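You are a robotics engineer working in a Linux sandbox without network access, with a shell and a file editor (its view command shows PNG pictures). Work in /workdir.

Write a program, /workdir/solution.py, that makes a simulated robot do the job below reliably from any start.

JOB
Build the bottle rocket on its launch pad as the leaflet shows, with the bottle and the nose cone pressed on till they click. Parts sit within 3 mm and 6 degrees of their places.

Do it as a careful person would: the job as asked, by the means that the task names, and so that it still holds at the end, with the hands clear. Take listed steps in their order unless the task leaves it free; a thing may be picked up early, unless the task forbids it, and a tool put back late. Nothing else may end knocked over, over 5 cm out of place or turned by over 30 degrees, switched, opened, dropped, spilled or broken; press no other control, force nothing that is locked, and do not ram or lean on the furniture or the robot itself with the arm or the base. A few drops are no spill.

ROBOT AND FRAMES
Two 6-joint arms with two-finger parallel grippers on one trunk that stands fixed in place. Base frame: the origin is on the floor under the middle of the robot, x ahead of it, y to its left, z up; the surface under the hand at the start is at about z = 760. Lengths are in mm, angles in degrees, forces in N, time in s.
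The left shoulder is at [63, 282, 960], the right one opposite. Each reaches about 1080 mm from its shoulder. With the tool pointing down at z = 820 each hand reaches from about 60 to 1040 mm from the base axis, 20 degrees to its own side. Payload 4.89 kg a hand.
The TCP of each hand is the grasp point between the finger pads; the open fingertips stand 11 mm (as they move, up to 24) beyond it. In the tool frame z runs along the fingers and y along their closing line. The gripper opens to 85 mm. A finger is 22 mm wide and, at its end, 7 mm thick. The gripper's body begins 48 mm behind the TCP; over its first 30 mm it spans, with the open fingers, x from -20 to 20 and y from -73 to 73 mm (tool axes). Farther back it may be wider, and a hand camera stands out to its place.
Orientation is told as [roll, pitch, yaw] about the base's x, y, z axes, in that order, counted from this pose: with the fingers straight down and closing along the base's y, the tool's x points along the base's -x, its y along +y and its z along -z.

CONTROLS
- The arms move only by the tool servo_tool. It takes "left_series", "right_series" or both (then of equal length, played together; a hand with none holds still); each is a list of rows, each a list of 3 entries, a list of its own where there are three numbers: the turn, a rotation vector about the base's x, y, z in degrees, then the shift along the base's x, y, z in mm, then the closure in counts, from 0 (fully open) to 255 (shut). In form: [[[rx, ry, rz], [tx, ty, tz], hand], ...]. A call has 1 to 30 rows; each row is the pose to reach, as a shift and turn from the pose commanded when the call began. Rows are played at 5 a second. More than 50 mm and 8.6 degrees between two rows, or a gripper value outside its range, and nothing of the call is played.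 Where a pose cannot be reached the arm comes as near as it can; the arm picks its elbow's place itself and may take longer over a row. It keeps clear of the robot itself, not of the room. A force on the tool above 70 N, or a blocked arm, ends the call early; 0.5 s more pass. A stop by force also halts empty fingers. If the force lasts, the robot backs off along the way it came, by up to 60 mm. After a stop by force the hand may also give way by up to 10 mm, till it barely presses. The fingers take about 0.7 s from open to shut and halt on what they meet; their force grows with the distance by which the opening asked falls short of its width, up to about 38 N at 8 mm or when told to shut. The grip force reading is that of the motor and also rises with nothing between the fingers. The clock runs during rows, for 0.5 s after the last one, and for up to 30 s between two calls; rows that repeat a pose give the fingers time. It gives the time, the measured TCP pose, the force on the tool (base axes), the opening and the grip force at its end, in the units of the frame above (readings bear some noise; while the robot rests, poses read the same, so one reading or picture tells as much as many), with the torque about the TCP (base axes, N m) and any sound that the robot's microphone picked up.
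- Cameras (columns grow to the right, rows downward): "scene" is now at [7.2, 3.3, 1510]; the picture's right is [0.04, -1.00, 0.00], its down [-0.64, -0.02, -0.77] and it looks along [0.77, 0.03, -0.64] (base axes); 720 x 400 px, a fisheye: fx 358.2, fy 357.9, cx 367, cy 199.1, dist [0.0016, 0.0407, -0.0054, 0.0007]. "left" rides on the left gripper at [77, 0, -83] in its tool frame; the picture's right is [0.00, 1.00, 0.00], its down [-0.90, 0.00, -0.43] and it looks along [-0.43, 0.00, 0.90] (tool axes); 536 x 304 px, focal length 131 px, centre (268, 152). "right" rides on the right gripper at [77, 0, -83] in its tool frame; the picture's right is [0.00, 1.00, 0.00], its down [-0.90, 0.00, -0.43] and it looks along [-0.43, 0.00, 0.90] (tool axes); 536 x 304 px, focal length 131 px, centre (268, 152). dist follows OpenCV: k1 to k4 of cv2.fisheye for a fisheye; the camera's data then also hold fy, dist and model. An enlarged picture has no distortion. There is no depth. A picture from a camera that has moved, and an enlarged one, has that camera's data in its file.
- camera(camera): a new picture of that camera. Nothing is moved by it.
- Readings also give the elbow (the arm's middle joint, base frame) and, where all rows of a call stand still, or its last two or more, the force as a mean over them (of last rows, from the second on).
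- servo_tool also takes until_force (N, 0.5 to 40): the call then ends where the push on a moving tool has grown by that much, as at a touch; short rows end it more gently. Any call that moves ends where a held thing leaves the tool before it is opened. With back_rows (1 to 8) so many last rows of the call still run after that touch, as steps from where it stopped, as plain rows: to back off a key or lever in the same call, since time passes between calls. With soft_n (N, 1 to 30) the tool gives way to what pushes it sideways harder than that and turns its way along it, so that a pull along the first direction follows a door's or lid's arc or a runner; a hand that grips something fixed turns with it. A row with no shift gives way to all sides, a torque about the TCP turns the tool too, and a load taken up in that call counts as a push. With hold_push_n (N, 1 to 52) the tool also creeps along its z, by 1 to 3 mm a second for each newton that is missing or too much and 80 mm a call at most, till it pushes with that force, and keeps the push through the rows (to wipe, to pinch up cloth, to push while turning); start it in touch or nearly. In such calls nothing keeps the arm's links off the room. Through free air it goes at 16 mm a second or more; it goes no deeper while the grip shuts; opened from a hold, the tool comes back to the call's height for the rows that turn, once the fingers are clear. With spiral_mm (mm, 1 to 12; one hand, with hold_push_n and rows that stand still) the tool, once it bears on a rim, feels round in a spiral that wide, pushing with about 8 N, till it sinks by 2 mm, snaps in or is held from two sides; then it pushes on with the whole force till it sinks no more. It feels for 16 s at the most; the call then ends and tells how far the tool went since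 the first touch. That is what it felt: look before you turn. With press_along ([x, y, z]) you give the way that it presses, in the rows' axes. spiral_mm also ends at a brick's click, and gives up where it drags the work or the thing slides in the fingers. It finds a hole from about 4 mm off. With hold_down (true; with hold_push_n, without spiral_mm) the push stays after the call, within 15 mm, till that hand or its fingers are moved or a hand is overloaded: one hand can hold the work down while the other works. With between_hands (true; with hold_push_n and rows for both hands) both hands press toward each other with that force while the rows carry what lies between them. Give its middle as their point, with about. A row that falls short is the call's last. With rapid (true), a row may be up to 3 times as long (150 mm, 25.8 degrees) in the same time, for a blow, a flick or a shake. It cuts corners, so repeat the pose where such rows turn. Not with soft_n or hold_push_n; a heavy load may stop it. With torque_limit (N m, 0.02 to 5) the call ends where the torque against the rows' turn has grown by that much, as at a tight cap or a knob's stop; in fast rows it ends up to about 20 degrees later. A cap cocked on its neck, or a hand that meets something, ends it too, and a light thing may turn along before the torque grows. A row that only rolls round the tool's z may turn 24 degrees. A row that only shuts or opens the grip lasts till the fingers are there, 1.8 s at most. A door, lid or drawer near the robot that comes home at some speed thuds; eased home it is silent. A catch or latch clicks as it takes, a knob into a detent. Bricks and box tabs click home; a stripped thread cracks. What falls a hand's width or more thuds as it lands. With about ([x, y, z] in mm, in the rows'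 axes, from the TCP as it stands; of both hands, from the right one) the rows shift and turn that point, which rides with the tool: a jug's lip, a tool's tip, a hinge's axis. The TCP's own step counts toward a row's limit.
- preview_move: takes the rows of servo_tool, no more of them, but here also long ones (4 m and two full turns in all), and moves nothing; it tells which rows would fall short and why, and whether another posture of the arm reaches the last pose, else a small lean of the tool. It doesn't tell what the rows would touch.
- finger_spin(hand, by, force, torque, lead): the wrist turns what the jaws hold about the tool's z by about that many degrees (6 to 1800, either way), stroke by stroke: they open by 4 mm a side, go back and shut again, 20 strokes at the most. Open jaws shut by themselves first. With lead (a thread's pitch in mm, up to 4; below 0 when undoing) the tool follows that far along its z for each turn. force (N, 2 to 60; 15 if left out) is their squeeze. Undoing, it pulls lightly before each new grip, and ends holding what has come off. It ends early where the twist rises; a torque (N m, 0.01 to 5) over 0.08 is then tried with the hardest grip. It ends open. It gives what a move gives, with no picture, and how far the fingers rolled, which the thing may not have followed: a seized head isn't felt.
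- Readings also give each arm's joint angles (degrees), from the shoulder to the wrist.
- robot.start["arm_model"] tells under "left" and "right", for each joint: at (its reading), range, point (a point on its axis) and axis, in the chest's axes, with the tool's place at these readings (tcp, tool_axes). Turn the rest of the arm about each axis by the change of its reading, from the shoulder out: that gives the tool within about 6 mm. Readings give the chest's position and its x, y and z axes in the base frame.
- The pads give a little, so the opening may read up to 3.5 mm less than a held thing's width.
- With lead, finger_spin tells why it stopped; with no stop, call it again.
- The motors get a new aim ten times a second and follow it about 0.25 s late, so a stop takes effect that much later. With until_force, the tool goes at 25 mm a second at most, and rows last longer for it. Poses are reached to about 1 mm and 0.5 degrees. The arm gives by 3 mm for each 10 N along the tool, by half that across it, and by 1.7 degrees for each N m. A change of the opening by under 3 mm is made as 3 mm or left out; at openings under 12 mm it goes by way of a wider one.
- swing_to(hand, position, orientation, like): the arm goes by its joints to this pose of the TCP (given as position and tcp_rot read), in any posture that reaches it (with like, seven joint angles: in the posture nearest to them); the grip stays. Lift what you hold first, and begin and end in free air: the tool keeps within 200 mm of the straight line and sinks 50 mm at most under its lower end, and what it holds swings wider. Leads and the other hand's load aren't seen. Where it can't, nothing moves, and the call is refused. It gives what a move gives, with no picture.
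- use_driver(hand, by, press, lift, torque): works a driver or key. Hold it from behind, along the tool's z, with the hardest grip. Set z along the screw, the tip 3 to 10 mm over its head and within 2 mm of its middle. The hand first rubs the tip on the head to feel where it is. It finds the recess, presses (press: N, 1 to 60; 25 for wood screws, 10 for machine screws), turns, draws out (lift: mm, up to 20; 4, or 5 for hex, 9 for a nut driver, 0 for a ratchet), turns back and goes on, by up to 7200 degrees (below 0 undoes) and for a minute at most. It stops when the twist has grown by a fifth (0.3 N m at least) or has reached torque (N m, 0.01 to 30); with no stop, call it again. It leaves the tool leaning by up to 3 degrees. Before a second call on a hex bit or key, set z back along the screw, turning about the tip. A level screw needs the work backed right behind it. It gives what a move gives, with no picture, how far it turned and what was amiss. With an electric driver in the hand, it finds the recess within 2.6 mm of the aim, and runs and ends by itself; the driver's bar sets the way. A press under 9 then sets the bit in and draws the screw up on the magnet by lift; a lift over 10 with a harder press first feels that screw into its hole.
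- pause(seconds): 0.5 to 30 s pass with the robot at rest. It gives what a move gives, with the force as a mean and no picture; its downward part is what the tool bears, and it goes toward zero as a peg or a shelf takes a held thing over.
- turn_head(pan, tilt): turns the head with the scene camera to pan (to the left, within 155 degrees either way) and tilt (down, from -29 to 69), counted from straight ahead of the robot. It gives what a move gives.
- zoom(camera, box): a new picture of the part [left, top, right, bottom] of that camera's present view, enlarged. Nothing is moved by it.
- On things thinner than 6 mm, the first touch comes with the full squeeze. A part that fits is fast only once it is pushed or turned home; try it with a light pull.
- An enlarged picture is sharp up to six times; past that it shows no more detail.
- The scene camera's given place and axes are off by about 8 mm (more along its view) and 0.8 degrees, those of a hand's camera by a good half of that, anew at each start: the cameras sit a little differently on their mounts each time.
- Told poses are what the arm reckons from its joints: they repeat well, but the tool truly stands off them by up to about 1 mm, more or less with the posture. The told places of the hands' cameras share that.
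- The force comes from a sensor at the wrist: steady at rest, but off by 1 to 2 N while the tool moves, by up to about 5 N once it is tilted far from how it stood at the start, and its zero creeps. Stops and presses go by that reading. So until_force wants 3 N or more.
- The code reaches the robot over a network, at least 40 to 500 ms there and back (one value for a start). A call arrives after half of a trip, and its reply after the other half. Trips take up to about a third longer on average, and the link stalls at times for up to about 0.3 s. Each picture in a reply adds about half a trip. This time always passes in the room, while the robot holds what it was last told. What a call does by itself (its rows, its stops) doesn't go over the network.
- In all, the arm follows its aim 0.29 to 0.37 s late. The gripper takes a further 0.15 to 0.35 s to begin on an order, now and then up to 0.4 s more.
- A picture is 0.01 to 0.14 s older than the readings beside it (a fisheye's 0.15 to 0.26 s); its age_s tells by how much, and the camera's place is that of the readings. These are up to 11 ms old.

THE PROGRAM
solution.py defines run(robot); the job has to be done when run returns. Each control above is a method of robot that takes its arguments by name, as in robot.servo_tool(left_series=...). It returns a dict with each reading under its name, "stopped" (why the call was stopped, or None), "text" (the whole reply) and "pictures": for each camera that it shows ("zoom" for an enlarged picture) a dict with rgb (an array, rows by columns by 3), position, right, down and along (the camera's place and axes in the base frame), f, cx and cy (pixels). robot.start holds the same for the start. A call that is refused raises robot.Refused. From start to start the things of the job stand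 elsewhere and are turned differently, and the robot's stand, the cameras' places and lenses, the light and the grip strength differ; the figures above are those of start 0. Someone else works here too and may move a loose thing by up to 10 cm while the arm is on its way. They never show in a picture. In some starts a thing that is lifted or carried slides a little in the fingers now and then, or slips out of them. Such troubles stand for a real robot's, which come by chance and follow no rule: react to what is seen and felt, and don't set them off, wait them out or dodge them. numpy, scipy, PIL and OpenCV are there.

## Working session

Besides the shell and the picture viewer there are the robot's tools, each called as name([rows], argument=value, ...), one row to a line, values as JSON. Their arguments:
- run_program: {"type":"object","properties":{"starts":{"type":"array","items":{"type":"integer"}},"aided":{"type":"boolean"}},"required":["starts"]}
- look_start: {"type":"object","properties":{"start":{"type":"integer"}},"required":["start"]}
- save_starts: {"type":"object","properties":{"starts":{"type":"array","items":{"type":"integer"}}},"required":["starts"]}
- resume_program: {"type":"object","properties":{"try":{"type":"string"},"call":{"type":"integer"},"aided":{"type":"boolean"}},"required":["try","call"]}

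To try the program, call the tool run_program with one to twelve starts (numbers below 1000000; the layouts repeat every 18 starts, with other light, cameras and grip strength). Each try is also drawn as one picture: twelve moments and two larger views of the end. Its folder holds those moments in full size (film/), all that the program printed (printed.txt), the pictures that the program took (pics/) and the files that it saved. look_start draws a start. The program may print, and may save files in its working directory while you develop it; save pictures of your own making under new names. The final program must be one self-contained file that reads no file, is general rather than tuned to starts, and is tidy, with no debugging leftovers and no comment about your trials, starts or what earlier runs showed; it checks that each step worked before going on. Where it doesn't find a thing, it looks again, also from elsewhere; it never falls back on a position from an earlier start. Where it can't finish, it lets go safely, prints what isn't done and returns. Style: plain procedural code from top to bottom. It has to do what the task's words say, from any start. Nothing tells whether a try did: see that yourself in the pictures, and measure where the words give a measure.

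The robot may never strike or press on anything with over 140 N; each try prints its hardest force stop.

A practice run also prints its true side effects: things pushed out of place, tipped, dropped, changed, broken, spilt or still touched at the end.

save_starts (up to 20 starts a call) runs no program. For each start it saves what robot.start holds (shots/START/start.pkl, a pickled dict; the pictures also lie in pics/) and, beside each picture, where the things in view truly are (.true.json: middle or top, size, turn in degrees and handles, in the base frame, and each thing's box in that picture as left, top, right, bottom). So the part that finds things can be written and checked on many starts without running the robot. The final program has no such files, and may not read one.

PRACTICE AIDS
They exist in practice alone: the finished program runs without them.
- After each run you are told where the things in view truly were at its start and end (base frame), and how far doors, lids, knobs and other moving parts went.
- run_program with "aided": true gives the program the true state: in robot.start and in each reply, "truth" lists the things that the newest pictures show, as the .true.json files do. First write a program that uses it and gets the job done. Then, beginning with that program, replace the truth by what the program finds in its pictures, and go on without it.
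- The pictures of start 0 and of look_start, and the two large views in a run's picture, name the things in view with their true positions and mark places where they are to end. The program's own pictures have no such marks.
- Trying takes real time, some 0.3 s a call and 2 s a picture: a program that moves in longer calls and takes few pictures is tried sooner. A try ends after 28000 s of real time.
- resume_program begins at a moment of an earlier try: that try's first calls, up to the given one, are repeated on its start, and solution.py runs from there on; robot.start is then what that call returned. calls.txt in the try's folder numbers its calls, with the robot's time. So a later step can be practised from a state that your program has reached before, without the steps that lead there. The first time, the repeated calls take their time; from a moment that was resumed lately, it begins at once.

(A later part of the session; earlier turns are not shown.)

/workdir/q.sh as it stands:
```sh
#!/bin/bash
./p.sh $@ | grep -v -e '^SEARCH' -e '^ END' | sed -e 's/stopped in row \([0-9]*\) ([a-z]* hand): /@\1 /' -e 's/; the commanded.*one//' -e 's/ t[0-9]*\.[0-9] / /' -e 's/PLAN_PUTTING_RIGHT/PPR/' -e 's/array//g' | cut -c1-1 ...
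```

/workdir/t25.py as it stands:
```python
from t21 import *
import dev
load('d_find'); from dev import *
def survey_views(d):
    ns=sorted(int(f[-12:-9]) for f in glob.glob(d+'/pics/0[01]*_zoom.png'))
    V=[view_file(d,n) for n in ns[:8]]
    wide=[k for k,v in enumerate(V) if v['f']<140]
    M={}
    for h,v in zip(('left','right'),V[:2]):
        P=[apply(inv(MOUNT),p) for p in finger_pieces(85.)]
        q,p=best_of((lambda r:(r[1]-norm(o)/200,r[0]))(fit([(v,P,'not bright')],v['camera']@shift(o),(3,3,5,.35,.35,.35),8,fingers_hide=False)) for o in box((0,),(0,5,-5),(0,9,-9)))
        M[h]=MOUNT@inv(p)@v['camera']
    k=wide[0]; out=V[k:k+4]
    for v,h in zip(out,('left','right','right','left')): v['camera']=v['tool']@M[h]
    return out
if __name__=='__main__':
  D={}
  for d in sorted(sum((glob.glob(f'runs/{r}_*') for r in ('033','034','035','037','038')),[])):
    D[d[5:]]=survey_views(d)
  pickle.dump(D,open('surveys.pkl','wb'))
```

```bash
cd /workdir && cat src/e_arms* src/f_look*
```

```text
# ---------------------------------------------------------------- moving the arms

SIDE = {"left": 1, "right": -1}
OTHER = {"left": "right", "right": "left"}
READINGS = {}
CLOSURE = {"left": 0, "right": 0}
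HELD = {}       # hand: name of the part and its pose in the tool frame
AIM = {}        # hand: the commanded pose while the tool is kept from it
SOUNDS = []


def call(robot, control, **arguments):
    reply = getattr(robot, control)(**arguments)
    READINGS.update(reply)
    SOUNDS.extend(reply["heard"].split(", ") if reply.get("heard") else [])
    return reply


def tool_pose(hand):
    pose = shift(READINGS[hand + "_position"])
    pose[:3, :3] = Rotation.from_euler("xyz", READINGS[hand + "_tcp_rot"], degrees=True).as_matrix()
    return pose @ pointing()


def opening_of(hand):
    return READINGS[hand + "_grip_width"]


def arm_at(hand, pose):
    """For a tool pose: the reach that is left over, the last joint's angle, and balls round the wrist."""
    side, axis = SIDE[hand], pose[:3, 2]
    base = np.array([60, 420 * side, 960.0])
    wrist = pose[:3, 3] - 242 * axis - base
    pan = np.arctan2(wrist[1], wrist[0]) + side * np.arcsin(134 / max(norm(wrist[:2]), 134))
    across = np.array([-np.sin(pan), np.cos(pan), 0])
    link = np.cross(axis, across)
    knuckle = wrist - 100 * link / max(norm(link), 0.01)
    forearm = knuckle - across * (knuckle @ across)
    roll = -side * np.degrees(np.arctan2(link @ pose[:3, 1], -link @ pose[:3, 0]))
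    spare = min(817.2 - norm(forearm), norm(forearm) - 280, 5 * (175 - abs(roll)), 200 * (norm(link) - 0.4))
    return spare, roll, np.c_[base + [wrist, knuckle, forearm], (60, 65, 65)]


def obstacles(hand, without=None):
    """Balls over the other hand, the fixtures, and all parts but the one at that pose."""
    other = OTHER[hand]
    arm = np.vstack([balls_at(tool_pose(other), hand_balls(other)), arm_at(other, tool_pose(other))[2]])
    parts = [balls_at(pose, BALLS[kind_of(name)]) for name, pose in known_parts() if pose is not without]
    return np.vstack([arm + (0, 0, 0, 15), *FIXTURES.values(), *parts])


def hand_balls(hand):
    """Balls over the gripper and its load, with room for that to slide down."""
    balls = [gripper_balls(opening_of(hand))]
    if hand in HELD:
        name, held = HELD[hand]
        balls += [balls_at(held @ shift(0, 0, -slid), BALLS[kind_of(name)]) for slid in (0, 15, 30)]
    return np.vstack(balls)


def distance_to(*outside):
    """The distance from a block, given how far points lie outside each of its faces."""
    outside = np.stack(outside, -1)
    return norm(np.maximum(outside, 0)) + np.minimum(outside.max(-1), 0)


def room(hand, pose, balls, others):
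    """The reach that is left over at a tool pose, and the least gap between the arm and the room.

    The table beside the mat is taken up by other things, some of them clear. It is kept off,
    but for a little way in need.
    """
    spare, _, wrist = arm_at(hand, pose)
    balls = np.vstack([balls_at(pose, balls), wrist])
    x, y, z, radii = balls.T
    gaps = [z - np.where(radii > 15, BOARD, TABLE), (cdist(balls[:, :3], others[:, :3]) - others[:, 3]).min(1)]
    if SCENE.get("mat"):
        front, right, left = SCENE["mat"]
        beside = distance_to(front - 15 - x, np.minimum(y - right, left - y) + 22, z - TABLE - 110)
        gaps.append(np.maximum(beside, radii + (beside - radii) / 6))
    if SCENE.get("leaflet"):
        _, right, left = SCENE["leaflet"]
        gaps.append(distance_to(-behind_leaflet(balls[:, :3]), right - y, y - left, z - TABLE - 270))
    return spare, (np.min(gaps, 0) - radii).min()


def between(hand, a, b, step=30.0):
    """Poses along the straight way from a to b, turning so that the last joint stays in its range."""
    tilt = rotvec(swing(a[:3, 2], b[:3, 2]))
    shortest = heading((inv(turn(tilt) @ a) @ b)[:3, 0])
    for twist in (shortest, shortest - np.copysign(360, shortest)):
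        count = int(np.ceil(max(norm(b[:3, 3] - a[:3, 3]) / step, np.hypot(norm(tilt), twist) / 7, 1)))
        poses = []
        for part in np.arange(1, count + 1) / count:
            poses.append(turn(tilt, part) @ a @ turn(Z, twist * part))
            poses[-1][:3, 3] = a[:3, 3] + (b[:3, 3] - a[:3, 3]) * part
        if abs(np.diff([arm_at(hand, pose)[1] for pose in [a] + poses])).max() < 180:
            break
    return poses


def play(robot, hand, poses, **options):
    """Take the tool through the poses and let it settle. Returns why it stopped early, or None."""
    poses, stopped = list(poses) + poses[-1:], None
    while poses and not stopped:
        here = AIM.pop(hand, tool_pose(hand))
        count = next((k for k, pose in enumerate(poses[:30]) if k and norm(rotvec(pose @ inv(here))) > 165), 30)
        rows = [[rotvec(pose @ inv(here)).tolist(), (pose[:3, 3] - here[:3, 3]).tolist(), CLOSURE[hand]]
                for pose in poses[:count]]
        stopped = call(robot, "servo_tool", **{hand + "_series": rows}, **options)["stopped"]
        if not stopped and "until_force" in options and norm((poses[:count][-1] - tool_pose(hand))[:3, 3]) > 2:
            AIM[hand] = poses[:count][-1]
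        poses = poses[count:]
    if stopped and "left the tool" in stopped:
        call(robot, "pause", seconds=1.5)
    return stopped


def move(robot, hand, goal, step=30.0, **options):
    return play(robot, hand, between(hand, tool_pose(hand), goal, step), **options)


def closure_for(opening):
    return int(np.clip((85.3 - opening) / 0.3345, 0, 255))


def set_opening(robot, hand, opening):
    closure = closure_for(opening)
    if closure != CLOSURE[hand]:
        CLOSURE[hand] = closure
        play(robot, hand, [tool_pose(hand)] * 4)


def within_reach(hand, pose):
    """The pose, drawn in toward the shoulder till the arm reaches it."""
    inward = np.array([60 - pose[0, 3], 420 * SIDE[hand] - pose[1, 3], 0])
    poses = [shift(inward / norm(inward) * distance) @ pose for distance in range(0, 200, 5)]
    return next((p for p in poses if arm_at(hand, p)[0] > 4), pose)


def travel(robot, hand, goal):
    """Go to the goal by the lowest way that keeps clear. Returns why it stopped early, or None."""
    start, balls, others = tool_pose(hand), hand_balls(hand), obstacles(hand)
    ends = [room(hand, pose, balls, others)[1] for pose in (start, goal)]
    routes = [[]]
    for height, back in itertools.product((0, 30, 70, 120, 180), (0, 70, 160)):
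        top = max(start[2, 3], goal[2, 3]) + height
        over_start, first, last, over_goal = (
            within_reach(hand, shift(-distance, 0, top - pose[2, 3]) @ pose)
            for pose, distance in ((start, 0), (start, back), (goal, back), (goal, 0)))
        routes += [[first], [last], [first, last]]
        if back:
            routes.append([over_start, first, last, over_goal])
    routes.sort(key=lambda route: norm(np.diff([p[:3, 3] for p in [start, *route, goal]], axis=0)).sum())
    best, best_slack = None, -np.inf
    for route in routes:
        legs = list(zip([start] + route, route + [goal]))
        slack = 0.0
        for pose in (pose for a, b in legs for pose in between(hand, a, b, 12)):
            spare, gap = room(hand, pose, balls, others)
            wanted = min(20, *(end - 2 + 0.2 * norm(pose[:3, 3] - p[:3, 3]) for end, p in zip(ends, (start, goal))))
            slack = min(slack, spare, gap - wanted)
            if slack <= best_slack:
                break
        if slack > best_slack:
            best, best_slack = legs, slack
        if slack == 0:
            break
    if best_slack < -18:
        return "no clear way"
    return play(robot, hand, [pose for a, b in best for pose in between(hand, a, b)])


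def park(robot, hand, lean=0.0):
    home = shift(520, 330 * SIDE[hand], 1000 + 2 * lean) @ pointing(0, lean)
    if norm(home[:3, 3] - tool_pose(hand)[:3, 3]) > 5:
        travel(robot, hand, home)


# ---------------------------------------------------------------- looking

MOUNTS = {"left": MOUNT, "right": MOUNT}
GAINS = {"left": 1.0, "right": 1.0}


def view_of(hand, picture):
    tool = shift(READINGS[hand + "_position"])
    axes = np.c_[picture["right"], picture["down"], picture["along"]]
    tool[:3, :3] = Rotation.from_matrix(axes).as_matrix() @ MOUNT[:3, :3].T
    return {"rgb": np.clip(picture["rgb"] * GAINS[hand], 0, 255).astype(np.uint8),
            "f": picture["f"], "centre": np.array([picture["cx"], picture["cy"]]) - 0.5,
            "tool": tool, "camera": tool @ MOUNTS[hand], "opening": opening_of(hand)}


def look(robot, hand, point, span):
    """An enlarged picture about the point, which shows that many mm of its surroundings."""
    whole = view_of(hand, robot.start["pictures"][hand])
    whole["camera"] = tool_pose(hand) @ MOUNTS[hand]
    size = np.array(whole["rgb"].shape[1::-1], float)
    depth = apply(inv(whole["camera"]), point)[2]
    half = size / 2 / np.clip(size[1] * depth / whole["f"] / span, 1, 6)
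    middle = np.clip(project(whole, point), half, size - half)
    box = np.r_[np.maximum(middle - half, 0), np.minimum(middle + half, size)]
    return view_of(hand, call(robot, "zoom", camera=hand, box=box.tolist())["pictures"]["zoom"])


def calibrate(robot, hand, lean):
    """Find how the camera sits on its mount from a picture of the open fingers."""
    park(robot, hand, lean)
    set_opening(robot, hand, 85)
    view = look(robot, hand, apply(tool_pose(hand), (5, 0, 0)), 77)
    fingers = [apply(inv(MOUNT), piece) for piece in finger_pieces(view["opening"])]
    options = []
    for offset in box((0, -5, 5), (0, -5, 5), (0, -9, 9)):
        fitted, share = fit([(view, fingers, "not bright")], view["camera"] @ shift(offset),
                            (3, 3, 5, 0.35, 0.35, 0.35), 8, fingers_hide=False)
        options.append((share - norm(offset) / 200, fitted))
    share, fitted = best_of(options)
    if share > 0.6:
        MOUNTS[hand] = MOUNT @ inv(fitted) @ view["camera"]
    return share > 0.6


def go_to_see(robot, hand, point, distance, yaw=0.0, tilt=20.0):
    """Bring the camera that far from the point, looking as nearly as it can along that yaw and tilt."""
    balls, others, options = hand_balls(hand), obstacles(hand), []
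    for turned, tilted, off_axis, farther in itertools.product(
            (0, -25, 25, -50, 50), (0, -12, 12, 24, 36), (5, 15, 25), (0, 40, 90)):
        sight = pointing(yaw + turned, tilt + tilted)[:3, 2]
        pose = pointing(yaw + turned, tilt + tilted - off_axis)
        pose[:3, 3] = point - sight * (distance + farther) - apply(pose, MOUNT[:3, 3])
        options.append((abs(turned) / 2 + abs(tilted) + off_axis / 3 + farther / 4, pose))
    for _, pose in sorted(options, key=lambda option: option[0]):
        spare, gap = room(hand, pose, balls, others)
        if spare > 15 and gap > 25 and not travel(robot, hand, pose):
            return True
    return False


def on_mat(across):
    """The point of the mat at that share of its width from the right."""
    front, right, left = SCENE["mat"]
    return np.array([front + 85, right + across * (left - right), BOARD])


def survey(robot, hand, point, yaw=0.0):
    """A wide view about the point."""
    go_to_see(robot, hand, point, 350, yaw, 20)
    return look(robot, hand, point, 500)


def is_known(name, pose):
    return any(norm(middle_of(name, pose) - middle_of(other, place)) < (22 if other.startswith(name) else 4)
               for other, place in known_parts())


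def missing(name):
    """How many parts of that name are not accounted for."""
    return (2 if "fin" in name else 1) - sum(other.startswith(name) for other, _ in known_parts())


def forget(name, pose):
    LAST_SEEN[name] = middle_of(name, pose)
    LOOSE[name] = [other for other in LOOSE[name] if other is not pose]


def scan(robot, hand, wide, names):
    """Enlarge what looks like these parts in the wide view, and note where they are."""
    close_views = []
    for name in names:
        for rough in spot(wide, name):
            if not missing(name) or is_known(name, rough):
                continue
            middle = middle_of(name, rough)
            view = next((v for point, v in close_views if norm(point - middle) < 45), None)
            if view is None:
                view = look(robot, hand, middle, 150 if "fin" in name else 170)
                close_views.append((middle, view))
            for pose in recognise(view, name):
                if missing(name) and not is_known(name, pose):
                    LOOSE.setdefault(name, []).append(pose)


def see_again(robot, hand, name, pose):
    """The part's pose from a close picture, or None if it is no longer there."""
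    seen, share = measure_resting(look(robot, hand, middle_of(name, pose), 120), name, pose)
    unmoved = norm(middle_of(name, seen) - middle_of(name, pose)) < 1.5
    return seen if share > (0.35 if unmoved else 0.55) else None


def check_loose_parts(robot, hand, point):
    """What went wrong near the point may have moved other parts too; these then count as missing."""
    for name, pose in known_parts():
        if name in LOOSE and norm(middle_of(name, pose) - point) < 220 and see_again(robot, hand, name, pose) is None:
            forget(name, pose)


def examine(robot, hand, name, point, yaw, guesses=()):
    """Look from two sides for the part near that point, and note its pose if it is there."""
    views, patches, guesses = [], [], list(guesses)
    for turned in (-45, 45):
        go_to_see(robot, hand, point, 210, yaw + turned, 22)
        view = look(robot, hand, point, 140)
        near = [patch for patch in stray_patches(view, name)
                if norm(on_level(view, patch.mean(0), point[2]) - point) < 45]
        views.append(view)
        patches += sorted(near, key=cv2.contourArea)[-1:]
        if name == "collar":
            guesses += [pose @ flip for pose in spot(view, name) for flip in (np.eye(4), END_FOR_END)]
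        if not (patches or guesses):
            return
    if norm(views[0]["camera"][:3, 3] - views[1]["camera"][:3, 3]) < 40:
        return
    if len(patches) == 2 and name != "bottle":
        guesses += match_hulls(views, patches, name)
    pose = recognise_fallen(views, guesses, name)
    if pose is not None and not is_known(name, pose):
        LOOSE.setdefault(name, []).append(pose)
        FIXTURES["boards"] = boards_around(views, name, pose)


def examine_candidates(robot, hand, wide, name, yaw):
    """Examine what looks like such a part in the wide view, beginning where one was last seen."""
    points = [on_level(wide, patch.mean(0), TABLE + 20) for patch in stray_patches(wide, name)]
    points += [middle_of(name, pose) for pose in spot(wide, name)[:1] if name == "collar"]
    for point in sorted(points, key=lambda p: norm(p - LAST_SEEN.get(name, p))):
        if missing(name):
            examine(robot, hand, name, point, yaw)


def search(robot, hand, wanted):
    """Look from one place after another till all parts of that name are found, and note others on the way."""
    side = SIDE[hand]
    own, far = on_mat(0.5 + 0.2 * side), on_mat(0.5 - 0.2 * side)
    lost_at = np.r_[LAST_SEEN.get(wanted, own)[:2], BOARD]
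    places = ((hand, lost_at, 0), (hand, own, 30), (hand, on_mat(0.5) - 220 * X, 0), (OTHER[hand], far, 0),
              ("left", on_mat(1.1) - 220 * X, 0), ("right", on_mat(-0.1) - 220 * X, 0),
              (hand, on_mat(0.5), -30), (OTHER[hand], lost_at, 30))
    for k, (seeker, middle, yaw) in enumerate(places):
        if not missing(wanted):
            break
        park(robot, OTHER[seeker])
        set_opening(robot, seeker, 85)
        wide = survey(robot, seeker, middle, yaw * side)
        if k == 0:
            check_loose_parts(robot, seeker, middle)
        if missing("bottle"):
            scan(robot, seeker, wide, ["bottle"])
        for name in filter(missing, ("cone", "red fin", "yellow fin", "collar")):
            examine_candidates(robot, seeker, wide, name, yaw * side / 2)


def find_pad(robot, hand):
    """Find the launch pad; what is built on it has gone with it."""
    for across, yaw in ((0.5, 0), (0.5, -30 * SIDE[hand]), (0.5 + 0.2 * SIDE[hand], 20 * SIDE[hand])):
        wide = survey(robot, hand, on_mat(across), yaw)
        for rough in spot(wide, "pad"):
            for pose in recognise(look(robot, hand, middle_of("pad", rough), 170), "pad")[:1]:
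                moved = shift(*(pose - BUILT.setdefault("pad", pose))[:2, 3])
                BUILT.update({name: moved @ place for name, place in BUILT.items()})
                return True
    return False


def overview(robot, hand, lean):
    """All that the hand's camera sees from over the table's front."""
    park(robot, hand, lean)
    return look(robot, hand, apply(tool_pose(hand), (0, 0, 100)), 1000)


def get_bearings(robot):
    """Calibrate the hand cameras, then find the mat, the leaflet and the parts."""
    for hand in SIDE:
        if not any(calibrate(robot, hand, lean) for lean in (0, -20, 25)):
            print(f"The {hand} camera could not be calibrated.")
    for lean in (0, 25):
        SCENE["mat"] = SCENE.get("mat") or find_mat([overview(robot, hand, lean) for hand in SIDE])
    for across, yaw in ((0.24, 0), (0.3, -20)):
        if SCENE["mat"] and not SCENE.get("leaflet"):
            views = {hand: survey(robot, hand, on_mat(0.5 + across * SIDE[hand]), yaw * SIDE[hand])
                     for hand in ("right", "left")}
            SCENE["leaflet"] = find_leaflet(views.values())
    if not SCENE.get("leaflet"):
        return False
    for hand, names in (("left", ["pad", "collar", "red fin", "yellow fin"]), ("right", ["bottle", "cone"])):
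        GAINS[hand] = colour_gains(views[hand])
        scan(robot, hand, look(robot, hand, on_mat(0.5 + 0.24 * SIDE[hand]), 500), names)
    for k, pose in enumerate(LOOSE.get("red fin", []) + LOOSE.get("yellow fin", [])):
        FIXTURES[f"holder {k}"] = balls_at(pose, BALLS["holder"])
    park(robot, "right")
    if "pad" in LOOSE:
        BUILT["pad"] = LOOSE.pop("pad")[0]
    return "pad" in BUILT or find_pad(robot, "left")
```

```bash
cd /workdir && cat src/g_plan* src/h_handle*
```

```text
# ---------------------------------------------------------------- choosing grips

# Each step: the hand, what the part goes on, and its place on that.
STEPS = {
    "collar": ("left", "pad", shift(0, 0, DECK)),
    "red fin on the left": ("left", "collar", turn(Z, 90) @ shift(24, 0, 3)),
    "red fin on the right": ("left", "collar", turn(Z, -90) @ shift(24, 0, 3)),
    "yellow fin in front": ("left", "collar", turn(Z, 180) @ shift(24, 0, 3)),
    "yellow fin at the back": ("left", "collar", shift(24, 0, 3)),
    "bottle": ("right", "collar", shift(0, 0, 29.5)),
    "cone": ("right", "bottle", shift(0, 0, 124.5)),
}
TURNS = {"collar": range(0, 360, 90), "fin": [0], "bottle": range(0, 360, 10), "cone": range(0, 360, 15)}
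WIDTH = {"collar": 58.7, "fin": 4.7, "bottle": 52.8, "cone": 57.1}
DEPTH = {"collar": 56.1, "fin": 40.5, "bottle": 26.5, "cone": 22.5}         # how far a part slides on
JUST_CLEAR = {"collar": 36.0, "fin": 48.0, "bottle": 50.0, "cone": 70.0}    # the open hand's way back off it
# Where a lying fin can be held by its edges: the closing line's angle to its foot, its middle x and z, the width.
ACROSS_FIN = ((0, 23.75, 12, 52.3), (39, 18.3, 16.8, 53.3), (90, 15, 31.5, 60.0))
FAILED_GRIPS = []


def part_of(step):
    return " ".join(step.split()[:2])


def place_of(step):
    _, base, place = STEPS[step]
    return (shift(BUILT["pad"][:3, 3]) if base == "pad" else BUILT[base]) @ place


def building_grips(kind):
    """Grips with which a part can be set in: a cost, the tool's pose in the part's frame, the width."""
    if kind == "collar":
        grips = [(lean / 6, shift(0, 0, 36) @ pointing(0, lean)) for lean in (0, 12, 24, 34)]
    elif kind == "fin":
        grips = [(abs(lean) / 6, shift(x, 0, 48) @ pointing(0, lean))
                 for x, lean in ((21, 0), (21, 6), (21, 12), (21, 24), (21, 34), (24, -6), (26, -12))]
    elif kind == "cone":
        grips = [(abs(lean - 25) / 6, shift(0, 0, z) @ pointing(0, lean))
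                 for z, lean in ((31, 12), (28, 25), (26, 37), (24, 48), (23, 60))]
    else:
        grips = [(abs(lean - 62) / 5 + abs(z - 102) / 8, shift(0, 0, z) @ pointing(0, lean) @ shift(0, 0, -9))
                 for lean in (50, 60, 70, 78, 88) for z in (74, 88, 102, 116, 128) if lean > 50 or z > 104]
    return [(cost, grip, WIDTH[kind]) for cost, grip in grips]


def tip_at(point, tool, opening, way):
    """The tool, turned as it is, with the part of its fingers that is farthest that way at the point."""
    corners = apply(tool, np.vstack(finger_pieces(opening)[::2]))
    ahead = corners @ way
    return shift(point - corners[ahead > ahead.max() - 0.3].mean(0)) @ tool


def handling_grips(kind):
    """Grips with which a part that lies badly can be lifted and put down better."""
    if kind == "fin":
        grips = [(0, shift(24, 0, 32) @ pointing(yaw, lean) @ shift(0, 0, -16), WIDTH[kind])
                 for yaw in (0, 180) for lean in range(-165, 181, 15)]
        for side, flip in itertools.product((1, -1), (0, 180)):
            for lean in (35, 45, 55, 65):
                tool = pointing(90 * side, lean) @ turn(Z, flip)
                point = (23.75, 2 * side, 7 + 12.4 * np.sin(np.radians(lean)))
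                grips.append((abs(lean - 55) / 10, tip_at(point, tool, 52.3, side * Y), 52.3))
            for (angle, x, z, width), lean in itertools.product(ACROSS_FIN, (90, 70, 110, 50, 130)):
                tool = turn(Y, -angle) @ pointing(90 * side, lean) @ turn(Z, flip)
                grips.append((angle / 10 + abs(lean - 90) / 5, tip_at((x, 2 * side, z), tool, width, side * Y), width))
        return grips
    height, yaw, width = {"collar": (24, 45, 52.6), "bottle": (92, 0, 52.8), "cone": (22, 0, 57.1)}[kind]
    grips = building_grips(kind)
    for lean, flip in itertools.product((35, 50, 65, 90, 120) + (150, 180) * (kind == "collar"), (0, 180)):
        grips.append((0, shift(0, 0, height) @ pointing(yaw, lean) @ turn(Z, flip) @ shift(0, 0, -9), width))
        if kind == "collar" and lean <= 120:
            grips.append((5, tip_at((-20.5, 0, 22), pointing(0, lean) @ turn(Z, flip), 15.8, X), 15.8))
    return grips


def merit(hand, poses, balls, others):
    """How well the arm fits at all these tool poses; minus infinity if it does not."""
    spare, gap = np.min([room(hand, pose, balls, others) for pose in poses], axis=0)
    if spare < 3 or gap < -5:
        return -np.inf
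    return min(spare, 35) / 2 + min(gap, 4) * 4 + min(gap, 12) - abs(arm_at(hand, poses[0])[1]) / 35


def is_alike(a, b):
    """Whether two tool poses put the fingers in about the same places, either way round."""
    return norm((a - b)[:3, 3]) < 15 and min(abs(a[:3, 1] @ b[:3, 1]), a[:3, 2] @ b[:3, 2]) > 0.9


def best_pick(hand, name, pose, grip, width):
    """The merit of the best turn of the grip about a loose part, and the grip so turned."""
    kind, others, options = kind_of(name), obstacles(hand, pose), []
    balls = np.vstack([gripper_balls(width + 18), gripper_balls(width)])
    for angle in TURNS[kind]:
        tool = pose @ turn(Z, angle) @ grip
        failures = sum(is_alike(tool, bad) for bad in FAILED_GRIPS)
        if tool[2, 2] < -0.15 and failures < 2:
            way = [tool, tool @ shift(0, 0, -30), tool @ shift(0, 0, -JUST_CLEAR[kind] - 25), raised(tool, 60)]
            ease = merit(hand, way, balls, others) - 20 * abs(tool[2, 1]) - 40 * failures
            options.append((ease, turn(Z, angle) @ grip))
    return best_of(options)


def best_turn(hand, step, held):
    """The merit of the best turn of the held part about its place, and that turn."""
    kind = kind_of(step)
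    balls, others = gripper_balls(WIDTH[kind] + 6), obstacles(hand)
    tools = [(place_of(step) @ turn(Z, angle) @ inv(held), angle) for angle in TURNS[kind]]
    return best_of((merit(hand, [tool, raised(tool, DEPTH[kind] + 30)], balls, others), angle) for tool, angle in tools)


def best_rest(hand, name, pose, held, width):
    """The merit of the best way to put a held part on the bare table before the mat, and its pose there.

    Upright is best, but the bottle is laid on its side. Else a part stays turned as at that pose,
    or gets a quarter turn if that is head down, with its top toward the robot.
    """
    kind, balls, others, options = kind_of(name), gripper_balls(width + 18), obstacles(hand), []
    spots = [np.array([SCENE["mat"][0] - back, y * SIDE[hand], TABLE]) for back in (80, 150) for y in (110, 230)]
    spot = max(spots, key=lambda p: min((norm(others[:, :3] - p) - others[:, 3]).min(), 110))
    lying = [pose] + [pose @ inv(held) @ turn(Y, angle) @ held for angle in (90, -90) if pose[2, 2] < -0.3]
    if kind == "bottle":
        lying = [swing(held[2, :3] * (1, 1, 0), -Z)]
    attitudes = [(40 - 120 * min(p[2, 2], 0), 180, turn(Z, -heading(p[:3, 2])) @ p) for p in lying]
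    attitudes += [(0, 0, np.eye(4))] * (kind != "bottle")
    for (cost, best_yaw, attitude), yaw in itertools.product(attitudes, range(-180, 180, 30)):
        rest = turn(Z, best_yaw + yaw) @ attitude
        rest = shift(spot - (*middle_of(name, rest)[:2], lowest_point(name, rest))) @ rest
        tool = rest @ inv(held)
        if tool[2, 2] < -0.3:
            ease = merit(hand, [tool, raised(tool, 60), tool @ shift(0, 0, -70)], balls, others)
            options.append((ease - cost - abs(yaw) / 6, rest))
    return best_of(options)


def plan_step(hand, step):
    """The loose part to take for this step, the grip on it and its width; or None."""
    name, options = part_of(step), []
    for cost, grip, width in building_grips(kind_of(step)):
        at_place = best_turn(hand, step, inv(grip))
        for pose in LOOSE.get(name, []) if at_place else []:
            pick = best_pick(hand, name, pose, grip, width)
            if pick:
                options.append((pick[0] + at_place[0] - cost, (pose, pick[1], width)))
    return (best_of(options) or (0, None))[1]


def plan_putting_right(hand, name, pose):
    """A grip, and its width, with which a part that lies badly can be put down better; or None."""
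    options = []
    for cost, grip, width in handling_grips(kind_of(name)):
        pick = best_pick(hand, name, pose, grip, width)
        rest = pick and best_rest(hand, name, pose, inv(pick[1]), width)
        if rest:
            options.append((pick[0] + rest[0] - cost, (pick[1], width)))
    return (best_of(options) or (0, None))[1]


def plan_dragging(hand, name, pose):
    """The tool's pose on top of a lying part, and the shift that drags it to the most room; or None."""
    others, options = obstacles(hand, pose), []
    standing = others[others[:, 2] + others[:, 3] > BOARD + 3]
    for yaw, lean, way in itertools.product(range(-90, 91, 45), (0, 20), lathe((55, 0))[::3]):
        tool = tip_at(middle_of(name, pose) + 3 * Z, pointing(yaw, lean), 0, -Z)
        balls = np.vstack([gripper_balls(0), balls_at(inv(tool) @ raised(pose, 4), BALLS[kind_of(name)])])
        ease = min(merit(hand, [raised(tool, height) for height in (3, 50)], gripper_balls(0), others),
                   merit(hand, [shift(way * part) @ tool for part in (0.4, 0.7, 1)], balls, others))
        end = middle_of(name, pose) + way
        free = min((norm(standing[:, :3] - end) - standing[:, 3]).min(), -behind_leaflet(end))
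        options.append((ease + free, (tool, way)))
    return (best_of(options) or (0, None))[1]


# ---------------------------------------------------------------- taking and putting down

SQUEEZE = {"collar": 10.0, "fin": 10.0, "bottle": 7.3, "cone": 7.1}    # the opening asked, under the width
BOTTLE_LIGHTLY = 3.3        # loose enough for it to come off a peg without the board


def still_holds(hand):
    """Whether the part is between the fingers; if it is gone, it counts as missing."""
    if hand in HELD:
        LAST_SEEN[HELD[hand][0]] = tool_pose(hand)[:3, 3]
        if closure_for(opening_of(hand) - 2) >= CLOSURE[hand]:
            print(f"The {HELD.pop(hand)[0]} has slipped out of the fingers.")
    return hand in HELD


def let_go(robot, hand, width):
    """Open the fingers clear of that width and draw them straight back."""
    HELD.pop(hand, None)
    set_opening(robot, hand, width + 18)
    move(robot, hand, within_reach(hand, tool_pose(hand) @ shift(0, 0, -70)), 10)


def take(robot, hand, name, pose, grip, width):
    """Take up the loose part at that pose. If that fails, the part counts as missing."""
    kind = kind_of(name)
    clear = grip @ shift(0, 0, -JUST_CLEAR[kind])
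    set_opening(robot, hand, width + 18)
    stopped = travel(robot, hand, pose @ clear @ shift(0, 0, -35))
    FAILED_GRIPS.append(pose @ grip)
    forget(name, pose)
    if stopped or move(robot, hand, pose @ clear, 10, until_force=6):
        return False
    pose = see_again(robot, hand, name, pose)
    if pose is not None:
        move(robot, hand, pose @ clear @ shift(0, 0, 2))
        if move(robot, hand, pose @ grip, 5, until_force=5) and kind != "fin":
            grip = grip @ shift(0, 0, max((inv(pose @ grip) @ tool_pose(hand))[2, 3], -9))
        pose = see_again(robot, hand, name, pose)
    if pose is None or norm((pose @ grip - tool_pose(hand))[:3, 3]) > 6:
        move(robot, hand, within_reach(hand, tool_pose(hand) @ shift(0, 0, -60)), 10)
        return False
    move(robot, hand, pose @ grip, 2, until_force=5)
    set_opening(robot, hand, width - (BOTTLE_LIGHTLY if kind == "bottle" else SQUEEZE[kind]))
    if not -4 < opening_of(hand) - width < 7:
        let_go(robot, hand, width)
        return False
    FAILED_GRIPS.pop()
    HELD[hand] = (name, inv(grip))
    move(robot, hand, raised(tool_pose(hand), 25), 2 if kind == "bottle" else 5)
    set_opening(robot, hand, width - SQUEEZE[kind])
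    move(robot, hand, raised(tool_pose(hand), 35), 12)
    return still_holds(hand)


def measure_held(robot, hand, side_views=()):
    """Note how the part sits in the fingers now; it may have slid in them."""
    name, held = HELD[hand]
    view = look(robot, hand, middle_of(name, tool_pose(hand) @ held), 115)
    narrowed = min(1, (view["opening"] + 0.8) / WIDTH["bottle"]) if name == "bottle" else 1
    options = []
    for slid in range(-6, 37, 6):
        pose = raised(view["tool"] @ held, -slid)
        for reach in (5, 2):
            pose, share = measure([view, *side_views], name, pose, (3, 0.5, 4, 0.7, 5, 0.7), reach,
                                  inv(pose) @ view["tool"], narrowed=narrowed)
        options.append((share - norm((pose - view["tool"] @ held)[:3, 3]) / 300, pose))
    share, pose = best_of(options)
    report(view, side_views, name, view["tool"] @ held, pose, share)  # DEV
    if share > 0.35:
        HELD[hand] = (name, inv(view["tool"]) @ pose)
    return share > 0.35


def put_down(robot, hand):
    """Put the held part on the bare table, upright if it can be."""
    name, held = HELD[hand]
    choice = best_rest(hand, name, tool_pose(hand) @ held, held, opening_of(hand))
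    if choice is None:
        return
    rest = choice[1]
    if travel(robot, hand, raised(rest @ inv(held), 50)) or not still_holds(hand):
        return
    measure_held(robot, hand)
    tool = rest @ inv(HELD[hand][1])
    move(robot, hand, raised(tool, 8), 5, until_force=4)
    move(robot, hand, raised(tool, -6), 0.8, until_force=3)
    if still_holds(hand):
        let_go(robot, hand, opening_of(hand))


def drag_out(robot, hand, name, pose, tool, way):
    """Drag a part that no grip fits on toward more room, under the shut fingers."""
    set_opening(robot, hand, 0)
    stopped = travel(robot, hand, raised(tool, 50))
    forget(name, pose)
    if not stopped:
        if move(robot, hand, raised(tool, -6), 2, until_force=3):
            move(robot, hand, shift(way) @ tool_pose(hand), 2, hold_push_n=6)
        move(robot, hand, within_reach(hand, raised(tool_pose(hand), 60)), 10)


def look_on_rocket(robot, step):
    """A part that was lost over the rocket may have come to rest on it."""
    hand, name, place = STEPS[step][0], part_of(step), place_of(step)
    if missing(name) and name in LAST_SEEN and norm((LAST_SEEN[name] - place[:3, 3])[:2]) < 60:
        depth = DEPTH[kind_of(step)]
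        park(robot, OTHER[hand])
        set_opening(robot, hand, 85)
        examine(robot, hand, name, middle_of(name, raised(place, 0.7 * depth)), 0,
                [raised(place, height) for height in np.arange(0, depth + 10, 10)])


def fetch(robot, step):
    """Try to take up the step's part with a grip that lets it be set in, or to put right one that lies badly.

    Returns False if there is nothing to try.
    """
    hand, name = STEPS[step][0], part_of(step)
    look_on_rocket(robot, step)
    search(robot, hand, name)
    park(robot, OTHER[hand])
    fallen = [pose for pose in LOOSE.get(name, []) if "fin" in name and not is_upright(pose)]
    choice = None if fallen else plan_step(hand, step)
    if choice:
        take(robot, hand, name, *choice)
        return True
    for pose, helper in itertools.product(fallen or LOOSE.get(name, []), (hand, OTHER[hand])):
        park(robot, OTHER[helper])
        choice = plan_putting_right(helper, name, pose)
        if choice:
            if take(robot, helper, name, pose, *choice):
                put_down(robot, helper)
            return not still_holds(helper)
    for pose, helper in itertools.product(fallen, (hand, OTHER[hand])):
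        park(robot, OTHER[helper])
        choice = plan_dragging(helper, name, pose)
        if choice:
            drag_out(robot, helper, name, pose, *choice)
            return True
    return False
```

```bash
cd /workdir && cat src/i_build* && cat rp.py t33.py v.py p.sh
```

```text
# ---------------------------------------------------------------- setting a part in its place

PUSH = {"collar": 8.0, "fin": 12.0, "bottle": 6.0, "cone": 8.0}
CLICKS = ("bottle", "cone")


def covered_by(view, hand, load=True):
    """The pixels that the hand's fingers and its load take up."""
    area = area_of(view, finger_pieces(opening_of(hand)), tool_pose(hand), 1.5)
    if load and hand in HELD:
        name, held = HELD[hand]
        area |= area_of(view, SHAPES[kind_of(name)], tool_pose(hand) @ held, 1)
    return area


def measure_base(robot, step, seer):
    """Note where the part stands that this step's part goes on; the rest of the rocket goes with it."""
    hand, base, _ = STEPS[step]
    old = BUILT[base]
    view = look(robot, seer, middle_of(base, old), {"pad": 150, "collar": 80, "bottle": 120}[base])
    view["covered"] = covered_by(view, hand)
    pose, share = measure([view], base, old, (3, 3, 0.7, 0.3, 0.3, 6), 5)
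    pose, share = measure([view], base, pose, (2, 2, 0.3, 0.2, 0.2, 3), 2)
    if share > 0.4:
        moved = shift(*pose[:2, 3]) @ turn(Z, heading(pose[:3, 0]) - heading(old[:3, 0])) @ shift(*-old[:2, 3])
        BUILT.update({name: moved @ place for name, place in BUILT.items()})
        BUILT[base] = pose
    return share > 0.4


def watch_place(robot, step):
    """Bring the idle hand's camera beside the step's place. Returns whether the rocket is still there."""
    hand, base, _ = STEPS[step]
    top = BUILT[base][:3, 3] + (0, 0, np.vstack(SHAPES[base])[:, 2].max())
    set_opening(robot, OTHER[hand], 85)
    go_to_see(robot, OTHER[hand], top + (0, 0, 20), 260, 45 * SIDE[hand], 58)
    return measure_base(robot, step, OTHER[hand]) or measure_base(robot, step, hand)


def side_view(robot, step):
    """A picture of the step's place by the idle hand, brought into line with the working hand's."""
    hand, base, _ = STEPS[step]
    part = tool_pose(hand) @ HELD[hand][1] if hand in HELD else place_of(step)
    ends = middle_of(base, BUILT[base]), middle_of(step, part)
    view = look(robot, OTHER[hand], np.mean(ends, 0), norm(ends[1] - ends[0]) + 80)
    view["covered"] = covered_by(view, hand)
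    seen, share = measure([view], base, BUILT[base], (2, 2, 2, 0.1, 0.1, 0.1), 4)
    if share > 0.35:
        view["camera"] = shift((BUILT[base] - seen)[:3, 3]) @ view["camera"]
    view["covered"] = covered_by(view, hand, load=False)
    return view


def line_up(robot, step, angle):
    """Bring the held part just over its place. Returns whether it is there."""
    hand = STEPS[step][0]
    for _ in range(4):
        measure_base(robot, step, hand)
        if not (still_holds(hand) and measure_held(robot, hand, [side_view(robot, step)])):
            return False
        goal = raised(place_of(step) @ turn(Z, angle), DEPTH[kind_of(step)] + 6)
        error = norm((tool_pose(hand) @ HELD[hand][1] - goal)[:3, 3] * (1, 1, 0.2))
        if error < 0.8:
            break
        move(robot, hand, goal @ inv(HELD[hand][1]), 5, until_force=5)
    return error < 2.5


def height_over(step):
    """How far the held part still is above its place."""
    hand = STEPS[step][0]
    return (tool_pose(hand) @ HELD[hand][1] - place_of(step))[2, 3]


def slide_on(robot, step, angle):
    """Lower the lined-up part till it sits, feeling for the way in if it catches. Returns whether it went on."""
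    hand, kind = STEPS[step][0], kind_of(step)
    move(robot, hand, raised(place_of(step) @ turn(Z, angle) @ inv(HELD[hand][1]), 3), 1.2, until_force=5)
    if still_holds(hand) and height_over(step) > 7:
        measure_held(robot, hand, [side_view(robot, step)])
    if still_holds(hand) and height_over(step) > 7:
        AIM.pop(hand, None)
        call(robot, "servo_tool", **{hand + "_series": [[[0, 0, 0], [0, 0, 0], CLOSURE[hand]]] * 3},
             hold_push_n=8, spiral_mm=4, press_along=[0, 0, -1])
    if not still_holds(hand) or height_over(step) > DEPTH[kind] - 10:
        return False
    move(robot, hand, raised(tool_pose(hand), -height_over(step) - 16), 1, until_force=PUSH[kind])
    return True


def square_up(robot, step):
    """Turn the collar back, by the held fin in its slot, if it has been turned on its peg."""
    hand = STEPS[step][0]
    if measure_base(robot, step, hand) and abs(heading(BUILT["collar"][:3, 0])) > 2.5:
        axis = shift(BUILT["collar"][:3, 3])
        move(robot, hand, axis @ turn(Z, -heading(BUILT["collar"][:3, 0])) @ inv(axis) @ tool_pose(hand), 2)
        measure_base(robot, step, hand)


def set_in(robot, step):
    """Carry the held part to its place. Returns whether it has left the hand there."""
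    hand, kind = STEPS[step][0], kind_of(step)
    choice = best_turn(hand, step, HELD[hand][1])
    if choice is None:
        return False
    over = within_reach(hand, raised(place_of(step) @ turn(Z, choice[1]) @ inv(HELD[hand][1]), DEPTH[kind] + 40))
    travel(robot, hand, over)
    lost = not still_holds(hand)
    if norm((over - tool_pose(hand))[:3, 3]) > 10:
        return False
    if not watch_place(robot, step):
        park(robot, hand)
        find_pad(robot, OTHER[hand])
        park(robot, OTHER[hand])
        return False
    if lost or line_up(robot, step, choice[1]) and slide_on(robot, step, choice[1]) or not still_holds(hand):
        if kind == "fin" and still_holds(hand):
            square_up(robot, step)
        let_go(robot, hand, WIDTH[kind])
        return True
    move(robot, hand, within_reach(hand, raised(tool_pose(hand), 35)), 5)
    return False


def press_down(robot, step, pose, forces):
    """Press on the top of the part at that pose with the shut fingers, harder each time till it clicks."""
    hand = STEPS[step][0]
    corners = apply(pose, np.vstack(SHAPES[kind_of(step)]))
    top = corners[corners[:, 2] > corners[:, 2].max() - 2].mean(0)
    balls, others, options = gripper_balls(0), obstacles(hand), []
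    for yaw, lean in itertools.product(range(-40, 61, 20), (0, 10, 20, 30)):
        tool = tip_at(top, pointing(-SIDE[hand] * yaw, lean), 0, -Z)
        ease = merit(hand, [raised(tool, 14), raised(tool, 40)], balls, others)
        options.append((ease - lean / 5 - abs(yaw - 20) / 40, tool))
    choice = best_of(options)
    if choice is None or travel(robot, hand, raised(choice[1], 30)):
        return
    set_opening(robot, hand, 0)
    tool = choice[1]
    if move(robot, hand, raised(tool, (place_of(step) - pose)[2, 3] - 10), 2, until_force=4):
        for force in forces:
            if "snap" not in SOUNDS:
                move(robot, hand, raised(tool_pose(hand), -force), force / 28, until_force=force)
    move(robot, hand, raised(tool, 30), 10)


def pose_at_place(robot, step):
    """The pose of the step's part if both hands' cameras show it upright at or over its place; else None."""
    hand, name, place = STEPS[step][0], part_of(step), place_of(step)
    views, options = [look(robot, hand, middle_of(name, place), 130), side_view(robot, step)], []
    for height in range(0, int(DEPTH[kind_of(step)]), 8):
        pose, share = measure(views, name, raised(place, height), (2, 2, 4, 2, 2, 2), 5,
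                              shift(middle_of(name, np.eye(4))))
        options.append((share - height / 300, pose))
    share, pose = best_of(options)
    print("SITS", step, (pose - place)[:3, 3], rotvec(inv(place) @ pose), round(share, 2))  # DEV
    if share > 0.35 and norm((pose - place)[:2, 3]) < 4 and norm(rotvec(inv(place) @ pose)) < 6:
        return pose
    return None


def seat(robot, step):
    """See that the part that was let go is at its place, and press it home. Returns whether it is home."""
    for forces in ((21, 28, 35), (35, 45), ()):
        pose = pose_at_place(robot, step)
        if pose is None:
            break
        BUILT[step] = pose
        if "snap" in SOUNDS if step in CLICKS else (pose - place_of(step))[2, 3] < 2.5:
            BUILT[step] = place_of(step)
            return True
        if forces:
            press_down(robot, step, pose, forces if step in CLICKS else (PUSH[kind_of(step)],))
    BUILT.pop(step, None)
    return False


def carry_out(robot, step):
    """Do one step of the leaflet and check it. Returns whether it is done."""
    hand, misses = STEPS[step][0], 0
    for _ in range(24):
        if not still_holds(hand):
            misses = 0
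            if not fetch(robot, step):
                return False
            continue
        SOUNDS.clear()
        if set_in(robot, step):
            if seat(robot, step):
                return True
        elif still_holds(hand):
            misses += 1
            if misses >= 3:
                put_down(robot, hand)
    return False


def run(robot):
    READINGS.update(robot.start)
    undone = list(STEPS)
    try:
        if get_bearings(robot):
            while undone and carry_out(robot, undone[0]):
                undone.pop(0)
        else:
            print("The mat, the leaflet or the launch pad was not found.")
    except robot.Refused as refusal:
        print("A call was refused:", refusal)
    for hand in SIDE:
        if still_holds(hand):
            put_down(robot, hand)
        park(robot, hand)
    print("Not done: " + ", ".join(undone) if undone else "The rocket is built.")
# offline replay helpers for a final-build run
from t25 import *
import dev
load('d_find'); from dev import *
class Run:
    def __init__(s,d):
        s.d=d='runs/'+d; V=survey_views(d); s.M={'left':inv(V[3]['tool'])@V[3]['camera'],'right':inv(V[2]['tool'])@V[2]['camera']}
        SCENE.clear(); SCENE['mat']=find_mat(V[:2]); SCENE['leaflet']=find_leaflet(V[2:]); s.G={'left':colour_gains(V[3]),'right':colour_gains(V[2])}; s.V=V
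        s.fs=sorted(int(f[-12:-9]) for f in glob.glob(d+'/pics/*_zoom.png'))
        s.zs=[int(l.split()[0]) for l in open(d+'/calls.txt') if l.split()[0].isdigit() and l.split()[-1]=='zoom']
    def view(s,c,h='left'):
        v=view_file(s.d,s.fs[s.zs.index(c)]); v['camera']=v['tool']@s.M[h]; v['rgb']=np.clip(v['rgb']*s.G[h],0,255).astype(np.uint8); return v
from rp import *
R=Run('045_start80'); print(SCENE)
BUILT['pad']=shift(679,-49,760)
ims=[];labs=[]
for c,h in ((34,'left'),(43,'left'),(57,'right'),(59,'right'),(78,'right'),(87,'left'),(92,'right'),(96,'right'),(94,'right')):
    v=R.view(c,h); im=v['rgb'].copy(); m=colour_mask(v,'collar'); im[m>0]=im[m>0]*(0.4,1,0.4)
    P=stray_patches(v,'collar'); cv2.drawContours(im,[p[:,None] for p in P],-1,(0,0,255),1)
    f,r,l=SCENE['leaflet']; page=apply(shift(f,0,TABLE)@turn(Y,30),[(0,r,0),(0,l,0),(0,l,290),(0,r,290)])
    cv2.polylines(im,[project(v,page).astype(np.int32)],True,(255,255,0))
    ims.append(im); labs.append(str(c))
sheet(ims,'o.png',cols=3,labels=labs)
for a,b in (((59,'right'),(96,'right')),((78,'right'),(96,'right')),((59,'right'),(78,'right'))):
    vs=[R.view(*a),R.view(*b)]
    P=[max(stray_patches(v,'collar'),key=cv2.contourArea) for v in vs]
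    pose=recognise_fallen(vs,match_hulls(vs,P,'collar'),'collar')
    print(a,b,None if pose is None else (apply(pose,(0,0,22.5)),pose[:3,2],pose[:3,0]))
# v.py run n n n ... : draw views with fits
from dev import *
import dev
load('d_find'); from dev import *
d=glob.glob(f'runs/{sys.argv[1]}*')[0] if '_' not in sys.argv[1] else 'runs/'+sys.argv[1]
L=pickle.load(open(d+'/log.pkl','rb')); ns=[int(a) for a in sys.argv[2:] if a.isdigit()]; raw='raw' in sys.argv
ims=[];labs=[]; k=1.5 if len(ns)<=4 else 1
for v in L['views']:
    if v['n'] in ns:
        im=cv2.resize(v['rgb'],None,fx=k,fy=k,interpolation=cv2.INTER_CUBIC)
        if not raw:
            for name,p0,p,s in v['fits']: draw(v,layers_of(name,v,p),p,k,im)
        ims.append(im); labs.append(f"{v['n']} "+' '.join(f'{f[0]} {f[3]:.2f}' for f in v['fits']))
sheet(ims,'o.png',cols=min(len(ims),2 if len(ns)<=4 else 3),labels=labs)
#!/bin/bash
# p.sh run from to
d=$(ls -d runs/$1* | head -1)
sed -e 's/; the commanded pose now lies.*got//' -e 's/the force on the tool changed by as much as was asked/TOUCH/' -e "s/{'until_force': \([0-9.]*\)}/u\1/" -e 's/  */ /g' -e 's/, /,/g' $d/printed.txt | grep -v '^\s*$' | awk -v a=${2:-0} -v b=${3:-9999} '{ if (match($0,/#[0-9]+/)) n=substr($0,RSTART+1,RLENGTH-1)+0; if (n>=a && n<=b) print }'
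```

```bash
cd /workdir && for s in 8 7 12 15 16 17; do echo "== $s"; grep -n "DROPPED\|EV\|FAIL" runs/047_start$s/printed.txt | head -8 | cut -c1-250; done; ./q.sh 047_start8 | grep -n "" | tail -60 | cut -c1-140
```

```text
== 8
29:DROPPED 0 [758.5  42.  869.9]
57:DROPPED 1 [783.7  35.6 873.5]
158:.                                                                                                                                                                                                                                                     
== 7
30:DROPPED 0 [876.4 338.1 872.8]
126:.                                                                                                                                                                                                                                                     
== 12
30:DROPPED 0 [908.1 -23.9 871.6]
86:.                                                                                                                                                                                                                                                      
== 15
33:DROPPED 0 [743.9 132.2 876.4]
65:DROPPED 1 [763.6  76.9 864.1]
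127:DROPPED 2 [771.6 189.8 857.8]
204:.                                                                                                                                                                                                                                                     
== 16
30:DROPPED 0 [777.6 191.2 870.5]
58:DROPPED 1 [790.6 182.2 865.2]
86:DROPPED 2 [800.9 147.2 857.9]
183:.                                                                                                                                                                                                                                                     
== 17
29:DROPPED 0 [923.1  78.7 878. ]
143:DROPPED 1 [939.5 135.9 870.4]
236:DROPPED 2 [930.3 154.4 872.2]
359:DROPPED 3 [930.9  90.7 869.4]
453:.                                                                                                                                                                                                                                                     
96:TRAVEL no clear way
97:TRAVEL no clear way
98:TRAVEL no clear way
99:TRAVEL no clear way
100:TRAVEL no clear way
101:TRAVEL no clear way
102:TRAVEL no clear way
103:TRAVEL no clear way
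104: #86 l n23 p[365.4,-268.0,956.5] r[-0.5,-53.0,-4.9] F[2.6,-0.9,1.2] w85.1/0 
105:TRAVEL no clear way
106:TRAVEL no clear way
107:TRAVEL no clear way
108:TRAVEL no clear way
109:TRAVEL no clear way
110:TRAVEL no clear way
111: #89 l n29 p[365.7,-268.0,956.3] r[-0.4,-52.9,-4.9] F[2.5,-0.8,1.4] w85.1/0 
112:TRAVEL no clear way
113:TRAVEL no clear way
114:TRAVEL no clear way
115:TRAVEL no clear way
116:TRAVEL no clear way
117:TRAVEL no clear way
118: #94 l n22 p[520.0,330.5,1000.3] r[0.3,0.2,-0.1] F[1.0,0.1,-0.2] w85.1/0 
119: #95 r n9 p[688.8,-183.8,1037.6] r[0.0,-14.9,0.0] F[-0.2,-0.4,-0.1] w85.1/0 
120: #97 r n10 p[835.4,-379.8,925.7] r[0.1,-17.0,-45.1] F[-0.1,-0.8,0.3] w85.1/0 
121: #99 r n14 p[836.1,-352.2,925.6] r[-0.2,-17.0,44.9] F[0.1,-1.1,-0.6] w85.1/0 
122: fallen: none
123: #101 r n12 p[519.5,-330.0,1000.1] r[0.2,-0.4,0.3] F[-0.1,-0.1,-0.3] w85.1/0 
124: #102 l n4 p[468.4,350.9,1037.0] r[-0.1,-15.3,-0.1] F[2.1,0.4,0.7] w85.1/0 
125: #104 l n25 p[802.5,-257.8,930.9] r[-0.1,-41.0,-44.6] F[0.8,-0.2,0.6] w85.1/0 
126: #107 l n4 p[801.1,-318.4,924.4] r[0.0,-52.8,-45.0] F[1.9,-0.3,0.6] w85.1/0 
127: #110 l n25 p[519.5,329.1,1000.1] r[-0.1,-0.3,-0.4] F[0.9,0.4,0.1] w85.1/0 
128: #111 r n6 p[467.9,-450.7,1038.2] r[0.1,-14.9,-0.4] F[0.1,-0.7,0.1] w85.1/0 
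129: #113 r n12 p[732.9,-306.3,917.7] r[0.0,-17.1,-44.9] F[0.1,-0.4,0.5] w85.1/0 
130: #115 r n5 p[633.3,-332.6,918.2] r[0.0,-17.1,-44.9] F[-0.2,0.4,0.2] w85.1/0 
131: #117 r n14 p[632.7,-306.3,917.7] r[0.0,-16.7,44.9] F[0.3,-1.2,-0.8] w85.1/0 
132: fallen: none
133: #119 r n14 p[874.4,-424.8,917.2] r[-0.2,-17.2,-45.2] F[-0.4,-0.3,0.6] w85.1/0 
134: #121 r n14 p[874.4,-398.5,917.6] r[0.0,-16.7,45.0] F[0.1,-0.9,-0.4] w85.1/0 
135: fallen: none
136: #123 r n14 p[804.8,-442.3,926.3] r[0.2,-17.2,-45.0] F[0.1,-0.6,0.4] w85.1/0 
137: #125 r n14 p[805.6,-415.8,925.8] r[-0.1,-16.8,45.0] F[0.6,-0.5,-0.4] w85.1/0 
138: fallen: none
139: #127 r n12 p[519.1,-329.5,999.7] r[-0.2,-0.1,0.2] F[0.5,0.1,-0.3] w85.1/0 
140: #128 l n15 p[691.3,-37.8,1037.8] r[-0.1,-14.6,-29.7] F[1.3,-0.1,-0.1] w85.1/0 
141: #130 l n9 p[606.6,-212.5,918.5] r[0.0,-29.3,-60.0] F[1.3,0.6,0.3] w85.1/0 
142: #132 l n11 p[659.4,-215.9,911.1] r[-0.2,-5.1,5.0] F[1.2,-0.5,0.3] w85.1/0 
143: fallen: none
144: #134 l n13 p[796.2,-330.2,920.1] r[-0.2,-52.8,-59.7] F[0.3,0.0,-0.1] w85.1/0 
145: #137 l n26 p[520.0,329.4,999.8] r[0.2,-0.1,-0.2] F[0.6,0.1,-0.1] w85.1/0 
146: #138 r n16 p[759.5,25.4,1037.5] r[0.2,-15.2,29.9] F[-0.6,-0.9,-0.9] w85.1/0 
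147: #140 r n10 p[809.5,10.3,918.0] r[0.0,-16.9,-30.1] F[-0.3,-0.3,1.3] w85.1/0 
148: #142 r n14 p[802.3,36.9,918.2] r[0.1,-16.9,60.3] F[0.7,-0.8,-0.7] w85.1/0 
149: fallen: none
150: #144 r n9 p[842.1,270.4,940.4] r[0.0,-53.0,19.8] F[0.7,-3.9,0.4] w85.1/0 
151: #146 r n7 p[885.2,217.4,941.5] r[-0.1,-53.3,59.9] F[0.4,-3.0,-0.1] w85.1/0 
152: fallen: none
153: #148 r n24 p[519.6,-329.8,999.6] r[0.2,0.2,0.1] F[0.1,-0.6,0.4] w85.1/0 
154:PLAN_STEP left collar -> None
155:. END ['pad'] 148 [ok1#29] [ok1#54] [FAIL1#148]
```

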